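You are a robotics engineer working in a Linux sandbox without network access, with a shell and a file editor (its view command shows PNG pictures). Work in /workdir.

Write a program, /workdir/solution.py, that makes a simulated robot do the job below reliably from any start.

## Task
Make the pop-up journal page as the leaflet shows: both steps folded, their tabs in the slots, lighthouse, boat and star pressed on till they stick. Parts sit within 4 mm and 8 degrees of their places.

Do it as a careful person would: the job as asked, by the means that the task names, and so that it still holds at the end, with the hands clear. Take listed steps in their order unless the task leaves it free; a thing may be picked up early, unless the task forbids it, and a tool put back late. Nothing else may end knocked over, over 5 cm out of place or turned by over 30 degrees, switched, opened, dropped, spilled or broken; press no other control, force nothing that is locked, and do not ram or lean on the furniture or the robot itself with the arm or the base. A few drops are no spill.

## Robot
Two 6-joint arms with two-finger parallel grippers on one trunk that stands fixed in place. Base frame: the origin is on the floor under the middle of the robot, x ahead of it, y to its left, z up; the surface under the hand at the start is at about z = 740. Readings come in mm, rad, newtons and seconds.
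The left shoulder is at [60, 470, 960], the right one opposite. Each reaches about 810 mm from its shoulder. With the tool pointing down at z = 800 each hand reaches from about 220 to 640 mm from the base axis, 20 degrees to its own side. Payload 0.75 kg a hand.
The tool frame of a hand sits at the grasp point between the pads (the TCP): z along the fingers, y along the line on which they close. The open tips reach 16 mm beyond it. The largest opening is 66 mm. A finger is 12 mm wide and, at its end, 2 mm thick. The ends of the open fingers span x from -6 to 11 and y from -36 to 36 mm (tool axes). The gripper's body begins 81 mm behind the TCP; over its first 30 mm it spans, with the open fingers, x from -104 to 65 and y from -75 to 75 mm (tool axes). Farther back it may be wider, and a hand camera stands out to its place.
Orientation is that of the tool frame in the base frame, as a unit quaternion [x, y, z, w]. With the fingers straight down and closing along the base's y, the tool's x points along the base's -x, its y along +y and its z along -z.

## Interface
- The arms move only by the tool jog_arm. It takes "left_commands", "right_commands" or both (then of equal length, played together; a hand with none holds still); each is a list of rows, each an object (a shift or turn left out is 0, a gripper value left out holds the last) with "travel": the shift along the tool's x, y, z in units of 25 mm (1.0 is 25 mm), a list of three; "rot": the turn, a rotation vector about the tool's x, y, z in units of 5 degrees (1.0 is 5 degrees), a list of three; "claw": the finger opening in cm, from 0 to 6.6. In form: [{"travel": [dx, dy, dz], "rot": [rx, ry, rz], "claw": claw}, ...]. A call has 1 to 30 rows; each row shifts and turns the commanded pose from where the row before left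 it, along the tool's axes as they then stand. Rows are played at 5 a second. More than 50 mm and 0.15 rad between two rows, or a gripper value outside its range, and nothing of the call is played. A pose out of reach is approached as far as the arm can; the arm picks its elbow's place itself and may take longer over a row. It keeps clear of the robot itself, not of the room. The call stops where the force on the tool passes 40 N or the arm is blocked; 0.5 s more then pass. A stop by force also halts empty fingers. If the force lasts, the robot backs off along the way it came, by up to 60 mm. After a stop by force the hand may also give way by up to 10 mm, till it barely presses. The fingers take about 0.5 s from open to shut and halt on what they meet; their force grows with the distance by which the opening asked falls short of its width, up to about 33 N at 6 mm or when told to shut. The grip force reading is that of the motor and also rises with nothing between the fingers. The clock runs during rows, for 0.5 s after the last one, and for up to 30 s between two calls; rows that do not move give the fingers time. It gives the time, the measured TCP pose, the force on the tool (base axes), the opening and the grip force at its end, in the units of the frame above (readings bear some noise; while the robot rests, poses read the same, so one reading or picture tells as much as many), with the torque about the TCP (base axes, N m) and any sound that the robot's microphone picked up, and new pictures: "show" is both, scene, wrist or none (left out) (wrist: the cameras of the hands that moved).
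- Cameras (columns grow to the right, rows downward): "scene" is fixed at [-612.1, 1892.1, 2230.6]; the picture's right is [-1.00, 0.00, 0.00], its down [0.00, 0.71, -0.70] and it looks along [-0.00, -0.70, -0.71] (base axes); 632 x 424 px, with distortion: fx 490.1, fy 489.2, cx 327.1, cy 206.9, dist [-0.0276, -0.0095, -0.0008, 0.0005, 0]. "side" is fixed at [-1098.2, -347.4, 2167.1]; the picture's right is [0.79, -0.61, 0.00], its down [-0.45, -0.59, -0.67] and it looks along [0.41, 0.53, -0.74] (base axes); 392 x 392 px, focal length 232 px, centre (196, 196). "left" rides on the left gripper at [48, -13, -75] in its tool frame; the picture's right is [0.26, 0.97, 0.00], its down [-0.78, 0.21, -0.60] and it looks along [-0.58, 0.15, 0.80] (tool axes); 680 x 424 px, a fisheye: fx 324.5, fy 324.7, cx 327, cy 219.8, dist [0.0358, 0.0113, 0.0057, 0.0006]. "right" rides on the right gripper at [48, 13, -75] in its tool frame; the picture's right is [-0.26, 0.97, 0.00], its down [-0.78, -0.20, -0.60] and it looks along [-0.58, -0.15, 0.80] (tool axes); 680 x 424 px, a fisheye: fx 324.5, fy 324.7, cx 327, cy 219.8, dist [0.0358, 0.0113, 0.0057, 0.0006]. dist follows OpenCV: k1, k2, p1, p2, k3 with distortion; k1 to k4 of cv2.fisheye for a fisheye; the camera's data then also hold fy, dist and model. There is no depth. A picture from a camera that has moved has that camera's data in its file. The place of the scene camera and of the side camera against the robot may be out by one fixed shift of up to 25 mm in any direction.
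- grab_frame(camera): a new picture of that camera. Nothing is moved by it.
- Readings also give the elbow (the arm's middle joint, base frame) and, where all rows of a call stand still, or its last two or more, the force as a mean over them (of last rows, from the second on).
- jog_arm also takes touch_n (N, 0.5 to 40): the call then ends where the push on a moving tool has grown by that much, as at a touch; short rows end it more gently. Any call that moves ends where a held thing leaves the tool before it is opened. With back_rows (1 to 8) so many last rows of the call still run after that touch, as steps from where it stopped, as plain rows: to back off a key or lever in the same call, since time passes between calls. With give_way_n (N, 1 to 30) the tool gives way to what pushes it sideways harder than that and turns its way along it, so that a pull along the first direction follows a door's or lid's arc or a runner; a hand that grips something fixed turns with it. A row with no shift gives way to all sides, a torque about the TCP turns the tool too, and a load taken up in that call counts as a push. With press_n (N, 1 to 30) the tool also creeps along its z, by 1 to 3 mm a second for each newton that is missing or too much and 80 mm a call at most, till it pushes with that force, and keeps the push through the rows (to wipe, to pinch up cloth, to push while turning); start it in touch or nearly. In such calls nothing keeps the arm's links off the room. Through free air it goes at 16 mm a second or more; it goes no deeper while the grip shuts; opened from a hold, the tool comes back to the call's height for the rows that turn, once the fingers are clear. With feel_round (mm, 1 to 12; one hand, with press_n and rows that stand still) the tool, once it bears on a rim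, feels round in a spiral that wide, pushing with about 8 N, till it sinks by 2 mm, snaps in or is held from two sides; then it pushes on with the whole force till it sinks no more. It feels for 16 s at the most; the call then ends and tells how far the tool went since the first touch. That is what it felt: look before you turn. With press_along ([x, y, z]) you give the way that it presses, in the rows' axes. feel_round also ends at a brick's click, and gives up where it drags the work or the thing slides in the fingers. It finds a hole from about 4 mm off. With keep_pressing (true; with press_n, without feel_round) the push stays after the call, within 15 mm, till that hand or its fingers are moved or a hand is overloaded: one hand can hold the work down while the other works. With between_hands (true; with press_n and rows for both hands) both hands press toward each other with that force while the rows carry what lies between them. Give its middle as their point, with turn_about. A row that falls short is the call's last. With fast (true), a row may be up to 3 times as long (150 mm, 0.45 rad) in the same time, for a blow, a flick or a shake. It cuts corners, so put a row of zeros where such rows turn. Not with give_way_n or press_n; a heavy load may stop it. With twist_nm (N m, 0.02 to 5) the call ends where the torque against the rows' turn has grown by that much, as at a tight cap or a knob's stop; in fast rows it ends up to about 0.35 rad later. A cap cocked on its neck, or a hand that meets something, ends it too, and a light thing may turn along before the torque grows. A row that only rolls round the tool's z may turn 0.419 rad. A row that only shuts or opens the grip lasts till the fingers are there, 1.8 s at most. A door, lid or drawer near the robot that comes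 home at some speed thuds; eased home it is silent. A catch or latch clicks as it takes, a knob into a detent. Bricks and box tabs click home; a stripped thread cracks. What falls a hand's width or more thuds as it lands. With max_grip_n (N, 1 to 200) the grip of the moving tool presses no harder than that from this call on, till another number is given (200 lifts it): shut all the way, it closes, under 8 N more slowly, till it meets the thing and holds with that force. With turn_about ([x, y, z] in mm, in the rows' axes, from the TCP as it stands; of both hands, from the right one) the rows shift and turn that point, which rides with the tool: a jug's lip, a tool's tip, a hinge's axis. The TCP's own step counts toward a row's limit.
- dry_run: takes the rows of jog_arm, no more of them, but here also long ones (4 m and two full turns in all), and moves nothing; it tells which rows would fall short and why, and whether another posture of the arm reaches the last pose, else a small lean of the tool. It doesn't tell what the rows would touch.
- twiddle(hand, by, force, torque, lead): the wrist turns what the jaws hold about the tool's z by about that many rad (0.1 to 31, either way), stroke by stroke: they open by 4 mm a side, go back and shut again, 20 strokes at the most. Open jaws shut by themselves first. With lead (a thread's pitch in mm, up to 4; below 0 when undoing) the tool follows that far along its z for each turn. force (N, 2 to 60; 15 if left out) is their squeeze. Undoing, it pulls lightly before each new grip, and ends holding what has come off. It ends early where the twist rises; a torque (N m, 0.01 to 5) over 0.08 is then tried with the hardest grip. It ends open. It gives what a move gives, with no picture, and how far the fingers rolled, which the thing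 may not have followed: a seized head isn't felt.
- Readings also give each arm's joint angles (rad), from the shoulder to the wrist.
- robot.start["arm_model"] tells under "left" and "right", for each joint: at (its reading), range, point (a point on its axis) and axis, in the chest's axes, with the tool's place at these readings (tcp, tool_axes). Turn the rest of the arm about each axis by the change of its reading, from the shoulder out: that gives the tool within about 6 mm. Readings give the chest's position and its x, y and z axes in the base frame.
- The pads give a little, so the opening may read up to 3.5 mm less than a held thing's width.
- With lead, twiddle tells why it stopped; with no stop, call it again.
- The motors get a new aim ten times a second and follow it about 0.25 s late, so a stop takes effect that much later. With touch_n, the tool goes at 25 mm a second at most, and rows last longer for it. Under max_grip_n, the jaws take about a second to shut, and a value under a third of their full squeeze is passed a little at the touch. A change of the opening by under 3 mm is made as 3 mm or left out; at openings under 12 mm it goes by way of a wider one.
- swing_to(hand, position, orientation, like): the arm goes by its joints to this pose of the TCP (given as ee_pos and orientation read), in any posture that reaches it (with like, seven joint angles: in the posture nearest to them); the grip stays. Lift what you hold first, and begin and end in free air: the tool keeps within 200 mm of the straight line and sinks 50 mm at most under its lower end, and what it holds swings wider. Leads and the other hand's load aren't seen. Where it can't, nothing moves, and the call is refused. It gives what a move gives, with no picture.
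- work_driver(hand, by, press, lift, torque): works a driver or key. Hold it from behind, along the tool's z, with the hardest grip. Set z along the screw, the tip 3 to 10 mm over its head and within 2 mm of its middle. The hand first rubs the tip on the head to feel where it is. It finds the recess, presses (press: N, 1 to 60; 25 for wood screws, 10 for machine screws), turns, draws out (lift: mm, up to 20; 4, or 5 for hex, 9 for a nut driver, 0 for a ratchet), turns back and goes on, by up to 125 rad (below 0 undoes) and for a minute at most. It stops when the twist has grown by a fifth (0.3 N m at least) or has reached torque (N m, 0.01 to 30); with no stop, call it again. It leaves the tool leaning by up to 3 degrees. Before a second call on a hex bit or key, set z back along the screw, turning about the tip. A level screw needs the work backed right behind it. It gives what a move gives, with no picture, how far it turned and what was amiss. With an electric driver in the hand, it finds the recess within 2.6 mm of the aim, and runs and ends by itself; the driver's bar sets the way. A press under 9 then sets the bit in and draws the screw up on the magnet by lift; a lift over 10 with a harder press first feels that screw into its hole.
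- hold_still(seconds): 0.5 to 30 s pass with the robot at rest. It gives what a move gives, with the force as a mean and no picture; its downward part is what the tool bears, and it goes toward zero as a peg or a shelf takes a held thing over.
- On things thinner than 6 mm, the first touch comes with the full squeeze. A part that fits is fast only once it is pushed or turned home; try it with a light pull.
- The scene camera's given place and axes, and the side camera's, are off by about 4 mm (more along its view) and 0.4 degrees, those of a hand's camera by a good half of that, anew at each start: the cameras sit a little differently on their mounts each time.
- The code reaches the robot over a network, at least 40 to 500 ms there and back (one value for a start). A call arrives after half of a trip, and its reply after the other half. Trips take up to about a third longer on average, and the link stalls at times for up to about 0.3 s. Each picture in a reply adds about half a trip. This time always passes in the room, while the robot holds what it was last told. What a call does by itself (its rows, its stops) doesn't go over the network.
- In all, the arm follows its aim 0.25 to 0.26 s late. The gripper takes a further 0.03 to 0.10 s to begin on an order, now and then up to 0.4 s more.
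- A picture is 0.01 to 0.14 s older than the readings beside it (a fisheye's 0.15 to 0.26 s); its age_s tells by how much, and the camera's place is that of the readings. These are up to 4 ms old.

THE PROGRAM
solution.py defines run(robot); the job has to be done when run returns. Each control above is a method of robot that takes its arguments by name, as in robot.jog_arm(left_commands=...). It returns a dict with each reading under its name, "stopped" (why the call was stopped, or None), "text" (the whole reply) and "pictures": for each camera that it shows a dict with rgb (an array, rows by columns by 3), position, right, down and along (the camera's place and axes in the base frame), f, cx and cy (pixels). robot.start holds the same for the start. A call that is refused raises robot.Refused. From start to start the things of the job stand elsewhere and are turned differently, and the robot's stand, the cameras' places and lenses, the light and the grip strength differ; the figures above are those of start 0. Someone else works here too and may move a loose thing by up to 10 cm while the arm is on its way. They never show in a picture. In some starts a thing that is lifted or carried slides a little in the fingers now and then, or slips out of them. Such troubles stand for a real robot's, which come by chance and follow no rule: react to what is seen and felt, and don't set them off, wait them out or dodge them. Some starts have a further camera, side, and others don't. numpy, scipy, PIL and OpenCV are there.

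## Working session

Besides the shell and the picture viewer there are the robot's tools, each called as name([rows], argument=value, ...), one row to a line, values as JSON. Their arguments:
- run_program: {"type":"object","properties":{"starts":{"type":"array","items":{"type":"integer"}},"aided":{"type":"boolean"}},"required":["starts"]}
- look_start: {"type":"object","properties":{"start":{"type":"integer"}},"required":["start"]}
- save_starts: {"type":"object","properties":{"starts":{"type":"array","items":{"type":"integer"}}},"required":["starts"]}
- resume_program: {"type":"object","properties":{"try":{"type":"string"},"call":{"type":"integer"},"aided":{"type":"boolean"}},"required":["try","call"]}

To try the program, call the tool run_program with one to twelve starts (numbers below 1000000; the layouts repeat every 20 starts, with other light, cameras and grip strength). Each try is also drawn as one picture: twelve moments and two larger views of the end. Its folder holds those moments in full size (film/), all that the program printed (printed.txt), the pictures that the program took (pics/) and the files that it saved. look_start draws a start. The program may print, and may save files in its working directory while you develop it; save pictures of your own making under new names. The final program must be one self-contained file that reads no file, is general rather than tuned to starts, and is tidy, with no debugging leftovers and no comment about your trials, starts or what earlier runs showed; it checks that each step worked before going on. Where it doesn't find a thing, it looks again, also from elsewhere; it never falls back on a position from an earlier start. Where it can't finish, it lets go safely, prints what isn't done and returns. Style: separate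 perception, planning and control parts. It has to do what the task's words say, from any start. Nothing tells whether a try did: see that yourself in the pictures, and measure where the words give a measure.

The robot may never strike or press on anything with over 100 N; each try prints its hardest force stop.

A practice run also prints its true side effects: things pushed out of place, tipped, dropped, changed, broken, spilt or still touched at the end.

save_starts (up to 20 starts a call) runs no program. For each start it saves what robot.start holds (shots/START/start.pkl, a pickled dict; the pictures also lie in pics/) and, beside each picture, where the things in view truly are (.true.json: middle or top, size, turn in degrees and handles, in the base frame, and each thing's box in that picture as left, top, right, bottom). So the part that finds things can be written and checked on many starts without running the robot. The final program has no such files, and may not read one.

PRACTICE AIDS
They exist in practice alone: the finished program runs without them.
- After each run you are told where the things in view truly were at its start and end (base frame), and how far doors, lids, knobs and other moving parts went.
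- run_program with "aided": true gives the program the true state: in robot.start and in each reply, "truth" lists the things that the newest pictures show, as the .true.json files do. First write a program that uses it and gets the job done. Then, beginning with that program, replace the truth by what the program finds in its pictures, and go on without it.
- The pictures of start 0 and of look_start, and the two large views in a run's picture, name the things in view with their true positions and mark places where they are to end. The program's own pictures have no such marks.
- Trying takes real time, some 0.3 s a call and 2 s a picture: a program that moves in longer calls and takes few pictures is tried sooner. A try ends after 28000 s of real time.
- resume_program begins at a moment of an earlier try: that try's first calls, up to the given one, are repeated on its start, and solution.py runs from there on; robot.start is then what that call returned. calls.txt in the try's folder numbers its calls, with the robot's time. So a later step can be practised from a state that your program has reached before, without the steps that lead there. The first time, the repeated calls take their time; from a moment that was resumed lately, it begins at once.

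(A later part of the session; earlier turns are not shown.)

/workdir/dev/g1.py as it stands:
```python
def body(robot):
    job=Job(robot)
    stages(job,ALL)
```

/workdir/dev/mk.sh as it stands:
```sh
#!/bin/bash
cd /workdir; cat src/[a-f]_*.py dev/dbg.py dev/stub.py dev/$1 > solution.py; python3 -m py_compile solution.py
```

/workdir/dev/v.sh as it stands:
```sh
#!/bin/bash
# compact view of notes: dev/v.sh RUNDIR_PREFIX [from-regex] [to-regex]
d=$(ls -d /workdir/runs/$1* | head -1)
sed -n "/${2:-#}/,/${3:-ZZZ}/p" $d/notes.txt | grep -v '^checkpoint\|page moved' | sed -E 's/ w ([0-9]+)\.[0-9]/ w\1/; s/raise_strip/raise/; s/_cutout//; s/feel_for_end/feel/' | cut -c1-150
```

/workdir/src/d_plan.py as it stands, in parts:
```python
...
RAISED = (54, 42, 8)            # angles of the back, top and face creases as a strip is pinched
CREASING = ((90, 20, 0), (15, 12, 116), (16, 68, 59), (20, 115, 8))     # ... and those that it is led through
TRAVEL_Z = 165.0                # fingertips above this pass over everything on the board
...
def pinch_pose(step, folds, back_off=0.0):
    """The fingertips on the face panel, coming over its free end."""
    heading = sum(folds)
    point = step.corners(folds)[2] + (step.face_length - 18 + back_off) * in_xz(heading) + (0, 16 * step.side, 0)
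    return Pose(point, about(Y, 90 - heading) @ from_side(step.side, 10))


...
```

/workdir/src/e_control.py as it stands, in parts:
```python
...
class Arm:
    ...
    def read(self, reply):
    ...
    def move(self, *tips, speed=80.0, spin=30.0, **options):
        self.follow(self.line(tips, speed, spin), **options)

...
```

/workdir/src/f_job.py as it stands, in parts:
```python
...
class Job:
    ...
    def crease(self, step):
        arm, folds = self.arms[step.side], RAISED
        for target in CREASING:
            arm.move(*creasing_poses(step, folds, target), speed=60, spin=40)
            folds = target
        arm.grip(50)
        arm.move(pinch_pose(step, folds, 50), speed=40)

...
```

```bash
cd /workdir && cat src/b_vision.py && dev/v.sh 033 crease unhold | head -60
```

```text
# ======================================================================================
# Perception
# ======================================================================================

OTHER, MAT, PAPER, WOOD, DARK = range(5)


class Picture:
    """A hand camera's picture, with its fisheye lens and each pixel's material."""

    def __init__(self, data):
        self.rgb = np.asarray(data["rgb"]).astype(np.float32)
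        self.focal = vec(data["f"], data.get("fy", data["f"]))
        self.centre = vec(data["cx"], data["cy"])
        self.dist = np.asarray(data["dist"], float)
        self.read_pose = Pose(data["position"],
                              squared_up(np.column_stack([data["right"], data["down"], data["along"]])))
        self.grey = self.rgb.mean(axis=2)
        self.material = self._materials()
        self.pose = None        # the camera in the kit frame, once known

    def _materials(self):
        """Sorts pixels by colour, judged against the green mat so that the light doesn't matter."""
        log = np.log(cv2.GaussianBlur(self.rgb, (0, 0), 1.0) + 4)
        green = log[..., 1] - 0.5 * (log[..., 0] + log[..., 2])
        cool = log[..., 2] - log[..., 0]
        level = log[..., 2]
        seed = (green > 0.09) & (cool > -0.05) & (log[..., 1] > math.log(55))
        material = np.full(green.shape, OTHER, np.uint8)
        if seed.sum() < 500:
            self.green = self.cool = self.level = np.zeros_like(green)
            return material
        mat_green = np.median(green[seed])
        self.green, self.cool = green - mat_green, cool - np.median(cool[seed])
        self.level = level - np.median(level[seed])
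        material[(self.green < -0.09) & (self.cool > -0.3) & (self.level > 0.2)] = PAPER
        material[(self.cool < -0.3) & (self.level > -0.4)] = WOOD
        material[(self.green < -0.08) & (self.level < -0.4)] = DARK
        material[(self.green > -0.07) & (self.cool > -0.2) & (self.level > -0.7)] = MAT
        return material

    def _bend(self, angle):
        a2, k = angle * angle, self.dist
        return 1 + a2 * (k[0] + a2 * (k[1] + a2 * (k[2] + a2 * k[3])))

    def project(self, points, pose=None):
        pose = pose or self.pose
        local = (np.asarray(points, float) - pose.p) @ pose.R
        radius = np.hypot(local[..., 0], local[..., 1]) + 1e-9
        angle = np.arctan2(radius, local[..., 2])
        return local[..., :2] * (angle * self._bend(angle) / radius)[..., None] * self.focal + self.centre

    def inside(self, pixels, margin=3):
        rows, columns = self.grey.shape
        u, v = pixels[..., 0], pixels[..., 1]
        return (u >= margin) & (u < columns - 1 - margin) & (v >= margin) & (v < rows - 1 - margin)

    def sample(self, image, pixels):
        return map_coordinates(image, [pixels[..., 1], pixels[..., 0]], order=1, mode="nearest")

    def material_at(self, pixels):
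        rows, columns = self.grey.shape
        u = np.clip(np.rint(pixels[..., 0]).astype(int), 0, columns - 1)
        v = np.clip(np.rint(pixels[..., 1]).astype(int), 0, rows - 1)
        return np.where(self.inside(pixels, 1), self.material[v, u], OTHER)


class Edges:
    """Points along model edges.  Seen from the camera, an edge's bright side is on its left."""

    def __init__(self):
        self.points, self.along, self.kinds = [], [], []

    def add(self, corners, kind, spacing=4.0):
        corners = np.asarray(corners, float)
        for a, b in zip(corners[:-1], corners[1:]):
            count = max(1, int(np.linalg.norm(b - a) / spacing))
            for i in range(count):
                self.points.append(a + (b - a) * (i + 0.5) / count)
                self.along.append(unit(b - a))
                self.kinds.append(kind)
        return self

    def add_flat(self, corners, z, kind, spacing=4.0):
        return self.add([(x, y, z) for x, y in corners], kind, spacing)


def kit_edges(flat_steps):
    """The edges of the page, and the slots and strips of the steps that still lie flat."""
    edges = Edges()
    px, py = PAGE_HALF
    roots = [step.y + side * step.half_width for step in (LOW, TALL) for side in (-1, 1)]
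    edges.add_flat([(px, roots[3]), (px, py), (-px, py), (-px, -py), (px, -py), (px, roots[0])], 0.0, "paper", 3.0)
    edges.add_flat([(px, roots[1]), (px, roots[2])], 0.0, "paper", 3.0)
    for step in flat_steps:
        y, w, x, end = step.y, step.half_width, step.slot_x, step.flat_end
        sx, sy = SLOT_HALF
        edges.add_flat([(x - sx, y - sy + 1), (x - sx, y + sy - 1)], 0.0, "slot", 2.0)
        edges.add_flat([(x + sx, y + sy - 1), (x + sx, y - sy + 1)], 0.0, "slot", 2.0)
        edges.add_flat([(x - 1, y + sy), (x + 1, y + sy)], 0.0, "slot", 1.0)
        edges.add_flat([(x + 1, y - sy), (x - 1, y - sy)], 0.0, "slot", 1.0)
        edges.add_flat([(px, y - w), (end, y - w), (end, y - TAB_HALF)], -0.15, "paper")
        edges.add_flat([(end, y + TAB_HALF), (end, y + w), (px, y + w)], -0.15, "paper")
    return edges


def match_edges(picture, pose, edges, reach):
    """Finds each edge point in the picture within reach px of where pose puts it.

    Returns which were found, their pixels and the edges' normals there.
    """
    points, kinds = np.array(edges.points), np.array(edges.kinds)[:, None]
    pixels = picture.project(points, pose)
    tangent = unit(picture.project(points + 0.1 * np.array(edges.along), pose) - pixels + 1e-9)
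    normal = np.column_stack([tangent[:, 1], -tangent[:, 0]])
    offsets = np.arange(-reach - 6, reach + 6.01, 0.5)
    line = pixels[:, None] + offsets[None, :, None] * normal[:, None]
    slope = gaussian_filter1d(picture.sample(picture.grey, line), 1.5, axis=1, order=1)
    material = picture.material_at(line)

    def beside(px, *wanted):
        return np.isin(np.roll(material, -int(2 * px), axis=1), wanted)

    fitting = (kinds == "paper") & beside(2.5, PAPER) & (beside(-3, MAT) | beside(-5, MAT))
    fitting |= (kinds == "slot") & beside(5, PAPER) & (reach < 5)
    fitting |= (kinds == "finger") & beside(3, PAPER, MAT, WOOD) & beside(-3, DARK)
    fitting &= (np.abs(offsets) <= reach) & picture.inside(line) & (slope > 2)
    fitting &= (slope >= np.roll(slope, 1, axis=1)) & (slope >= np.roll(slope, -1, axis=1))
    score = np.where(fitting, slope * np.exp(-0.5 * (offsets / reach) ** 2), 0)
    rows, best = np.arange(len(points)), score.argmax(axis=1)
    found = (score[rows, best] > 0) & ((points - pose.p) @ pose.R[:, 2] > 5)
    before, peak, after = slope[rows, best - 1], slope[rows, best], slope[rows, best + 1]
    fraction = np.clip(0.5 * (before - after) / np.minimum(before - 2 * peak + after, -1e-6), -0.5, 0.5)
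    return found, pixels + (offsets[best] + 0.5 * fraction)[:, None] * normal, normal


@dataclass
class Fit:
    pose: Pose
    information: np.ndarray     # of a nudge of the pose, from the picture alone
    support: int                # edge points that lie on the model


POSE_STEPS = vec(0.01, 0.01, 0.01, 1e-4, 1e-4, 1e-4)


def fit_camera(picture, guess, edges, reaches, spread):
    """Moves the camera from guess (good to about spread) till the model's edges lie on the picture's."""
    points, change = np.array(edges.points), np.zeros(6)
    for reach in reaches:
        found, pixels, normal = match_edges(picture, guess.nudged(change), edges, reach)
        scale = max(0.4, reach / 6)

        def misses(c):
            return ((picture.project(points[found], guess.nudged(c)) - pixels[found]) * normal[found]).sum(axis=1)

        change, information = solve(
            lambda c: np.concatenate([softened(misses(c), scale) / (1.5 * scale), c / spread]), change, POSE_STEPS)
    return Fit(guess.nudged(change), information - np.diag(spread ** -2.0), int((np.abs(misses(change)) < 0.7).sum()))


def finger_edges(opening):
    """The fingers' outlines near their tips, in the tool frame."""
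    edges = Edges()
    for sign in (1, -1):
        mirror = vec(1, sign, 1)
        front, back = (TIP.p + (d * TIP_HALF, opening / 2, 0) for d in (1, -1))
        outer = front + (0, 2.34, 0)
        outer_way, back_way = vec(0.204, 0.42, -1), vec(-0.356, 0.098, -1)
        for line in ([outer + 20 * outer_way, outer + 2 * outer_way], [back + 3 * back_way, back + 40 * back_way],
                     [front - (2, 0, 0), back + (2, 0, 0)]):
            edges.add((np.array(line) * mirror)[::-sign], "finger", 1.5)
    return edges


def find_kit(picture, flat_steps):
    """The page's rough pose in the frame that the picture is placed in, searched for all over the plane z = 0."""
    cell, half, pad = 5.0, 450.0, 56
    gx, gy = np.meshgrid(*[np.arange(-half, half, cell)] * 2, indexing="ij")
    ground = np.stack([gx + picture.pose.p[0], gy + picture.pose.p[1], 0 * gx], axis=-1)
    seen = picture.material_at(picture.project(ground))
    seen[(ground - picture.pose.p) @ picture.pose.R[:, 2] < 20] = OTHER
    on_mat, on_paper = (np.pad((seen == m).astype(np.float32), pad) for m in (MAT, PAPER))
    tx, ty = np.meshgrid(*[np.arange(-pad, pad + 1) * cell] * 2, indexing="ij")
    best = (-np.inf, None)
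    for yaw in range(-45, 46, 3):
        x, y, _ = np.tensordot(about(Z, -yaw), np.stack([tx, ty, 0 * tx]), 1)
        paper = (np.abs(x) < PAGE_HALF[0]) & (np.abs(y) < PAGE_HALF[1])
        for step in flat_steps:
            paper |= (x > 0) & (x < step.flat_end) & (np.abs(y - step.y) < step.half_width)
        rim = (cv2.dilate(paper.astype(np.uint8), np.ones((11, 11))) > 0) & ~paper
        score = (cv2.matchTemplate(on_mat, (2.0 * rim - 2.0 * paper).astype(np.float32), cv2.TM_CCORR)
                 + cv2.matchTemplate(on_paper, (1.0 * paper - 2.0 * rim).astype(np.float32), cv2.TM_CCORR))
        i, j = np.unravel_index(score.argmax(), score.shape)
        if score[i, j] > best[0]:
            best = (score[i, j], Pose(ground[i, j], about(Z, yaw)))
    return best[1]


def locate(picture, flat_steps):
    """Places a picture against the page without any earlier knowledge of where the page lies."""
    return fit_camera(picture, find_kit(picture, flat_steps).inverse() @ picture.pose, kit_edges(flat_steps),
                      (40, 28, 18, 10, 6, 4, 2.5), vec(20, 20, 15, 0.08, 0.08, 0.08))
#59 crease:105 l [128 70 46] m [-1.4 0.2 -0.3] w0 pg250,30,1 [0 0 1] tab [213 0.2]
#60 crease:105 l [100 68 64] m [-3.2 -2.1 -2.5] w0 pg250,30,1 [0 0 1] tab [213 0.2]
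#61 crease:105 l [80 69 59] m [-2.1 -1.3 -0.5] w0 pg250,30,1 [0 0 1] tab [213 0.2]
#62 crease:107 l [81 68 59] m [-1.7 -1.7 0 ] w49 pg250,30,1 [0 0 1] tab [213 0.2]
#63 crease:108 l [49 70 98] m [-1.8 0.2 -0.2] w49 pg251,30,1 [0 0 1] tab [213 0.2]
#64 push_over:112 l [135 68 127] m [0.4 1.6 1.9] w0 pg251,30,1 [0 0 1] tab [213 0.2]
#65 push_over:113 l [137 67 23] m [2.1 1.3 -1.5] w0 pg251,30,1 [0 0 1] tab [213 0.2]
#66 push_over:114 l [39 64 32] m [-2.6 -2 1.2] w0 pg251,30,1 [0 0 1] tab [213 0.2]
#67 push_over:115 l [99 63 41] m [-1.2 -2.6 -0.8] w0 pg251,30,1 [0 0 1] tab [213 0.2]
#68 push_over:116 l [110 64 111] m [-0.4 -2.2 -1 ] w66 pg251,30,1 [0 0 1] tab [213 0.2]
#69 tuck_in:120 r [20 -49 3] m [1.1 2 0 ] w0 pg251,30,1 [0 0 1] tab [213 0.2]
#70 tuck_in:120 r [20 -49 3] m [1.1 2 0 ] w0 pg251,30,1 [0 0 1] tab [213 0.2]
#71 tuck_in:122 l [97 66 9] m [-3.1 0.3 -0.9] w66 pg251,30,1 [0 0 1] tab [213 0.2]
#72 tuck_in:125 l [96 64 68] m [0.3 -1.8 1.3] w66 pg251,30,1 [0 0 1] tab [213 0.2]
#73 tuck_in:125 l [95 64 53] m [-0.8 -2 1.3] w66 pg251,30,1 [0 0 1] tab [213 0.2]
#74 tuck_in:125 l [94 65 43] m [0.1 -1.1 1.4] w66 pg251,30,1 [0 0 1] tab [213 0.2]
#75 tuck_in:125 l [45 65 34] m [-0.7 -1.5 0.5] w66 pg251,30,1 [0 0 1] tab [213 0.2]
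#76 tuck_in:125 l [40 64 29] m [-0.2 -1.7 0.5] w66 pg251,30,1 [0 0 1] tab [213 0.2]
#77 tuck_in:125 l [38 64 22] m [-0.2 -1.6 0 ] w66 pg251,30,1 [0 0 1] tab [213 0.2]
#78 tuck_in:125 l [37 65 16] m [-1.4 -1.2 -0 ] w66 pg251,30,1 [0 0 1] tab [213 0.2]
#79 tuck_in:127 l [50 66 32] m [0.6 -0 1.1] w41 pg251,30,1 [0 0 1] tab [213 0.2]
#80 tuck_in:128 l [50 66 20] m [0 0.2 -0.1] w41 pg251,30,1 [0 0 1] tab [213 0.2]
#81 tuck_in:130 l [52 65 20] m [1.5 -1.1 1.3] w41 pg251,30,1 [0 0 1] tab [213 0.2]
#82 tuck_in:130 l [53 64 20] m [1.9 -2.2 2 ] w41 pg251,30,1 [0 0 1] tab [213 0.2]
#83 tuck_in:130 l [54 64 20] m [1.7 -1.5 2.3] w41 pg251,30,1 [0 0 1] tab [213 0.2]
#84 tuck_in:130 l [54 65 19] m [1.3 -1.4 2.5] w41 pg251,30,1 [0 0 1] tab [213 0.2]
#85 tuck_in:130 l [55 65 17] m [1.4 -1.3 1.5] w41 pg251,30,1 [0 0 1] tab [213 0.2]
#86 tuck_in:130 l [56 64 17] m [1.3 -1.7 2.4] w41 pg251,30,1 [0 0 1] tab [213 0.2]
#87 tuck_in:130 l [56 64 15] m [0.6 -1.8 2.1] w41 pg251,30,1 [0 0 1] tab [213 0.2]
#88 tuck_in:130 l [57 65 14] m [1.1 -1.5 1.8] w41 pg251,30,1 [0 0 1] tab [213 0.2]
#89 tuck_in:134 l [58 63 15] m [2.3 -3.1 2.6] w65 pg251,30,1 [0 0 1] tab [213 0.2]
#90 tuck_in:135 l [59 66 104] m [2.6 0.3 2.2] w65 pg251,30,1 [0 0 1] tab [213 0.2]
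#91 unhold:79 r [20 -49 3] m [1.2 2.1 0.4] w0 pg251,30,1 [0 0 1] tab [213 0.2]
#127 crease:105 r [139 -64 40] m [-1.2 -0.2 -0.1] w0 pg250,29,0 [18 3 121] tab [123.9 53.4]
#128 crease:105 r [111 -64 79] m [8.1 -0.1 10.9] w0 pg250,29,0 [47 6 88] tab [96 93.1]
#129 crease:105 r [68 -63 63] m [-2.3 0.6 3.4] w0 pg250,29,0 [10 112 8] tab [55.8 80 ]
#130 crease:107 r [66 -63 63] m [-3.4 1 3 ] w50 pg250,29,0 [27 70 37] tab [69.3 95.7]
#131 crease:108 r [36 -65 100] m [-2.8 -0.7 1.4] w50 pg250,29,0 [33 55 38] tab [80.5 103.3]
#132 push_over:112 r [115 -60 119] m [-2.8 -0.2 0.9] w0 pg250,29,0 [33 55 38] tab [80.5 103.3]
#133 push_over:113 r [118 -59 18] m [0.6 0.6 0.2] w0 pg250,29,0 [34 63 38] tab [67.1 99.6]
#134 push_over:114 r [53 -59 25] m [3.6 0.6 2 ] w0 pg250,29,0 [126 56 38] tab [-34.1 3.6]
#135 push_over:115 r [100 -61 31] m [0.2 -1 0.6] w0 pg250,29,0 [65 56 38] tab [23.8 92.8]
#136 push_over:116 r [111 -61 102] m [0.8 -0.7 0.8] w65 pg250,29,0 [65 55 38] tab [24.3 93.2]
#137 tuck_in:120 l [12 80 3] m [3.2 -3.8 0.1] w0 pg250,29,0 [65 55 38] tab [24.3 93.2]
#138 tuck_in:120 l [12 80 3] m [3.2 -3.8 0.1] w0 pg250,29,0 [65 55 38] tab [24.3 93.2]
#139 tuck_in:122 r [64 -59 103] m [0.1 1.3 0.8] w65 pg250,29,0 [65 55 38] tab [24.3 93.2]
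#140 tuck_in:125 r [58 -59 55] m [-2.5 1.4 1.8] w65 pg250,29,0 [59 85 62] tab [12.4 44.9]
#141 tuck_in:125 r [57 -58 39] m [-3 1.7 0.5] w66 pg250,29,0 [58 98 69] tab [15.1 24 ]
#142 tuck_in:125 r [56 -58 30] m [-1.9 1.6 -0.4] w66 pg250,29,0 [60 105 69] tab [16 13.9]
#143 tuck_in:125 r [45 -58 24] m [-0.6 2 -0.4] w65 pg250,29,0 [76 98 63] tab [6.3 8.8]
#144 tuck_in:125 r [38 -59 19] m [-1.6 1.3 -1.4] w66 pg250,29,0 [86 92 61] tab [0.8 4.5]
#145 tuck_in:125 r [37 -58 16] m [-0.9 1.9 0.2] w65 pg250,29,0 [89 92 61] tab [0.5 2.1]
#146 tuck_in:125 r [37 -58 13] m [-1.4 1.9 1.9] w66 pg250,29,0 [89 93 60] tab [0.6 0.3]
#147 tuck_in:127 r [43 -61 22] m [0.8 -0.7 -0.4] w56 pg250,29,0 [86 83 93] tab [16.4 8.2]
#148 tuck_in:128 r [44 -60 13] m [1 -0.3 0.7] w56 pg250,29,0 [84 95 84] tab [17 -0.8] click
#149 tuck_in:130 r [43 -60 11] m [0 0.4 0.2] w56 pg250,29,0 [84 95 84] tab [17 -0.9]
#150 tuck_in:134 r [44 -59 11] m [0.8 1 0.5] w66 pg250,29,0 [84 95 84] tab [17 -0.9]
#151 tuck_in:135 r [45 -60 101] m [1.5 0.3 0.2] w66 pg250,29,0 [84 95 84] tab [17 -0.9]
#152 unhold:79 l [12 80 3] m [3.4 -4 0.3] w0 pg250,29,0 [84 95 84] tab [17 -0.9]
```

```bash
cd /workdir && python3 - <<'E'
import re
p='src/d_plan.py'; s=open(p).read()
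s=s.replace("CREASING = ((90, 20, 0), (15, 12, 116), (16, 68, 59), (20, 115, 8))","CREASING = ((90, 20, 0), (15, 12, 116), (14, 66, 58), (13, 113, 8), (35, 65, 25))")
open(p,'w').write(s)
p='src/f_job.py'; s=open(p).read()
s=s.replace("arm.move(pinch_pose(step, folds, 50), speed=40)","arm.move(pinch_pose(step, folds, 40), speed=40)")
open(p,'w').write(s)
E
dev/mk.sh g1.py
```

```text
(no output)
```

run_program(starts=[0], aided=true)

```text
start 0: the program ran to its end; ended at 523 s after 267 calls; force stops 0; side effects: popup page is still touched; picture: runs/038_start0/film.png
truly, at the start (base frame, mm): gummed lighthouse cutout middle [302.0, 250.0, 796.0], turned -90.0 degrees; gummed boat cutout middle [300.0, -190.0, 783.0], turned -90.0 degrees; gummed paper star middle [400.0, 250.0, 779.0], turned -90.0 degrees; pop-up page low step back middle [341.0, -22.0, 750.0], turned to 0.1 degrees (shut 90.0, open 0.0); pop-up page middle [252.0, 30.0, 750.0], turned -90.0 degrees; pop-up page low step top middle [386.0, -22.0, 750.0], turned to 0.0 degrees (shut 90.0, open 0.0); pop-up project board middle [330.0, 30.0, 759.0], turned -90.0 degrees; pop-up page tall step back middle [348.0, 88.0, 750.0], turned to 0.1 degrees (shut 90.0, open 0.0); pop-up page low step face middle [431.0, -22.0, 750.0], turned to 0.0 degrees (shut 90.0, open 0.0); pop-up page tall step top middle [393.0, 88.0, 750.0], turned to 0.0 degrees (shut 90.0, open 0.0); pop-up page tall step face middle [438.0, 88.0, 750.0], turned to 0.0 degrees (shut 90.0, open 0.0); cotton cloth middle [498.0, 569.0, 759.0], its own corners [[570.0, 681.0, 755.0], [473.0, 645.0, 741.0], [364.0, 637.0, 741.0], [544.0, 463.0, 741.0]], 31% lying open; pop-up leaflet middle [613.0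, 28.0, 873.0], turned -90.0 degrees
truly, at the end (base frame, mm): gummed lighthouse cutout middle [305.0, 251.0, 796.0], turned -90.0 degrees; gummed boat cutout middle [301.0, -189.0, 783.0], turned -90.0 degrees; gummed paper star middle [402.0, 251.0, 779.0], turned -90.0 degrees; pop-up page tall step face middle [315.0, 88.0, 777.0], turned to 84.9 degrees (shut 90.0, open 0.0); pop-up page tall step top middle [336.0, 86.0, 802.0], turned to 95.2 degrees (shut 90.0, open 0.0); pop-up page low step face middle [441.0, -30.0, 789.0], turned to 1.1 degrees (shut 90.0, open 0.0); pop-up page middle [277.0, 32.0, 750.0], turned -94.0 degrees; pop-up page tall step back middle [353.0, 85.0, 776.0], turned to 84.3 degrees (shut 90.0, open 0.0); pop-up project board middle [331.0, 31.0, 759.0], turned -90.0 degrees; pop-up page low step top middle [404.0, -28.0, 765.0], turned to 28.6 degrees (shut 90.0, open 0.0); pop-up page low step back middle [362.0, -26.0, 751.0], turned to 2.6 degrees (shut 90.0, open 0.0); pop-up leaflet middle [613.0, 28.0, 873.0], turned -90.0 degrees
truly, parts that move: pop-up page low step back turns from 90 (shut) to 0 (open) degrees: 0.1 at the start, -0.1 to 8.2 on the way, 2.6 at the end; pop-up page low step top turns from 90 (shut) to 0 (open) degrees: 0 at the start, 0 to 74 on the way, 28.6 at the end; pop-up page tall step back turns from 90 (shut) to 0 (open) degrees: 0.1 at the start, 0 to 134.6 on the way, 84.3 at the end; pop-up page low step face turns from 90 (shut) to 0 (open) degrees: 0 at the start, -1.2 to 6.8 on the way, 1.1 at the end; pop-up page tall step top turns from 90 (shut) to 0 (open) degrees: 0 at the start, 0 to 113.5 on the way, 95.2 at the end; pop-up page tall step face turns from 90 (shut) to 0 (open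) degrees: 0 at the start, 0 to 102.6 on the way, 84.9 at the end
Trouble('the strip keeps slipping away')
```

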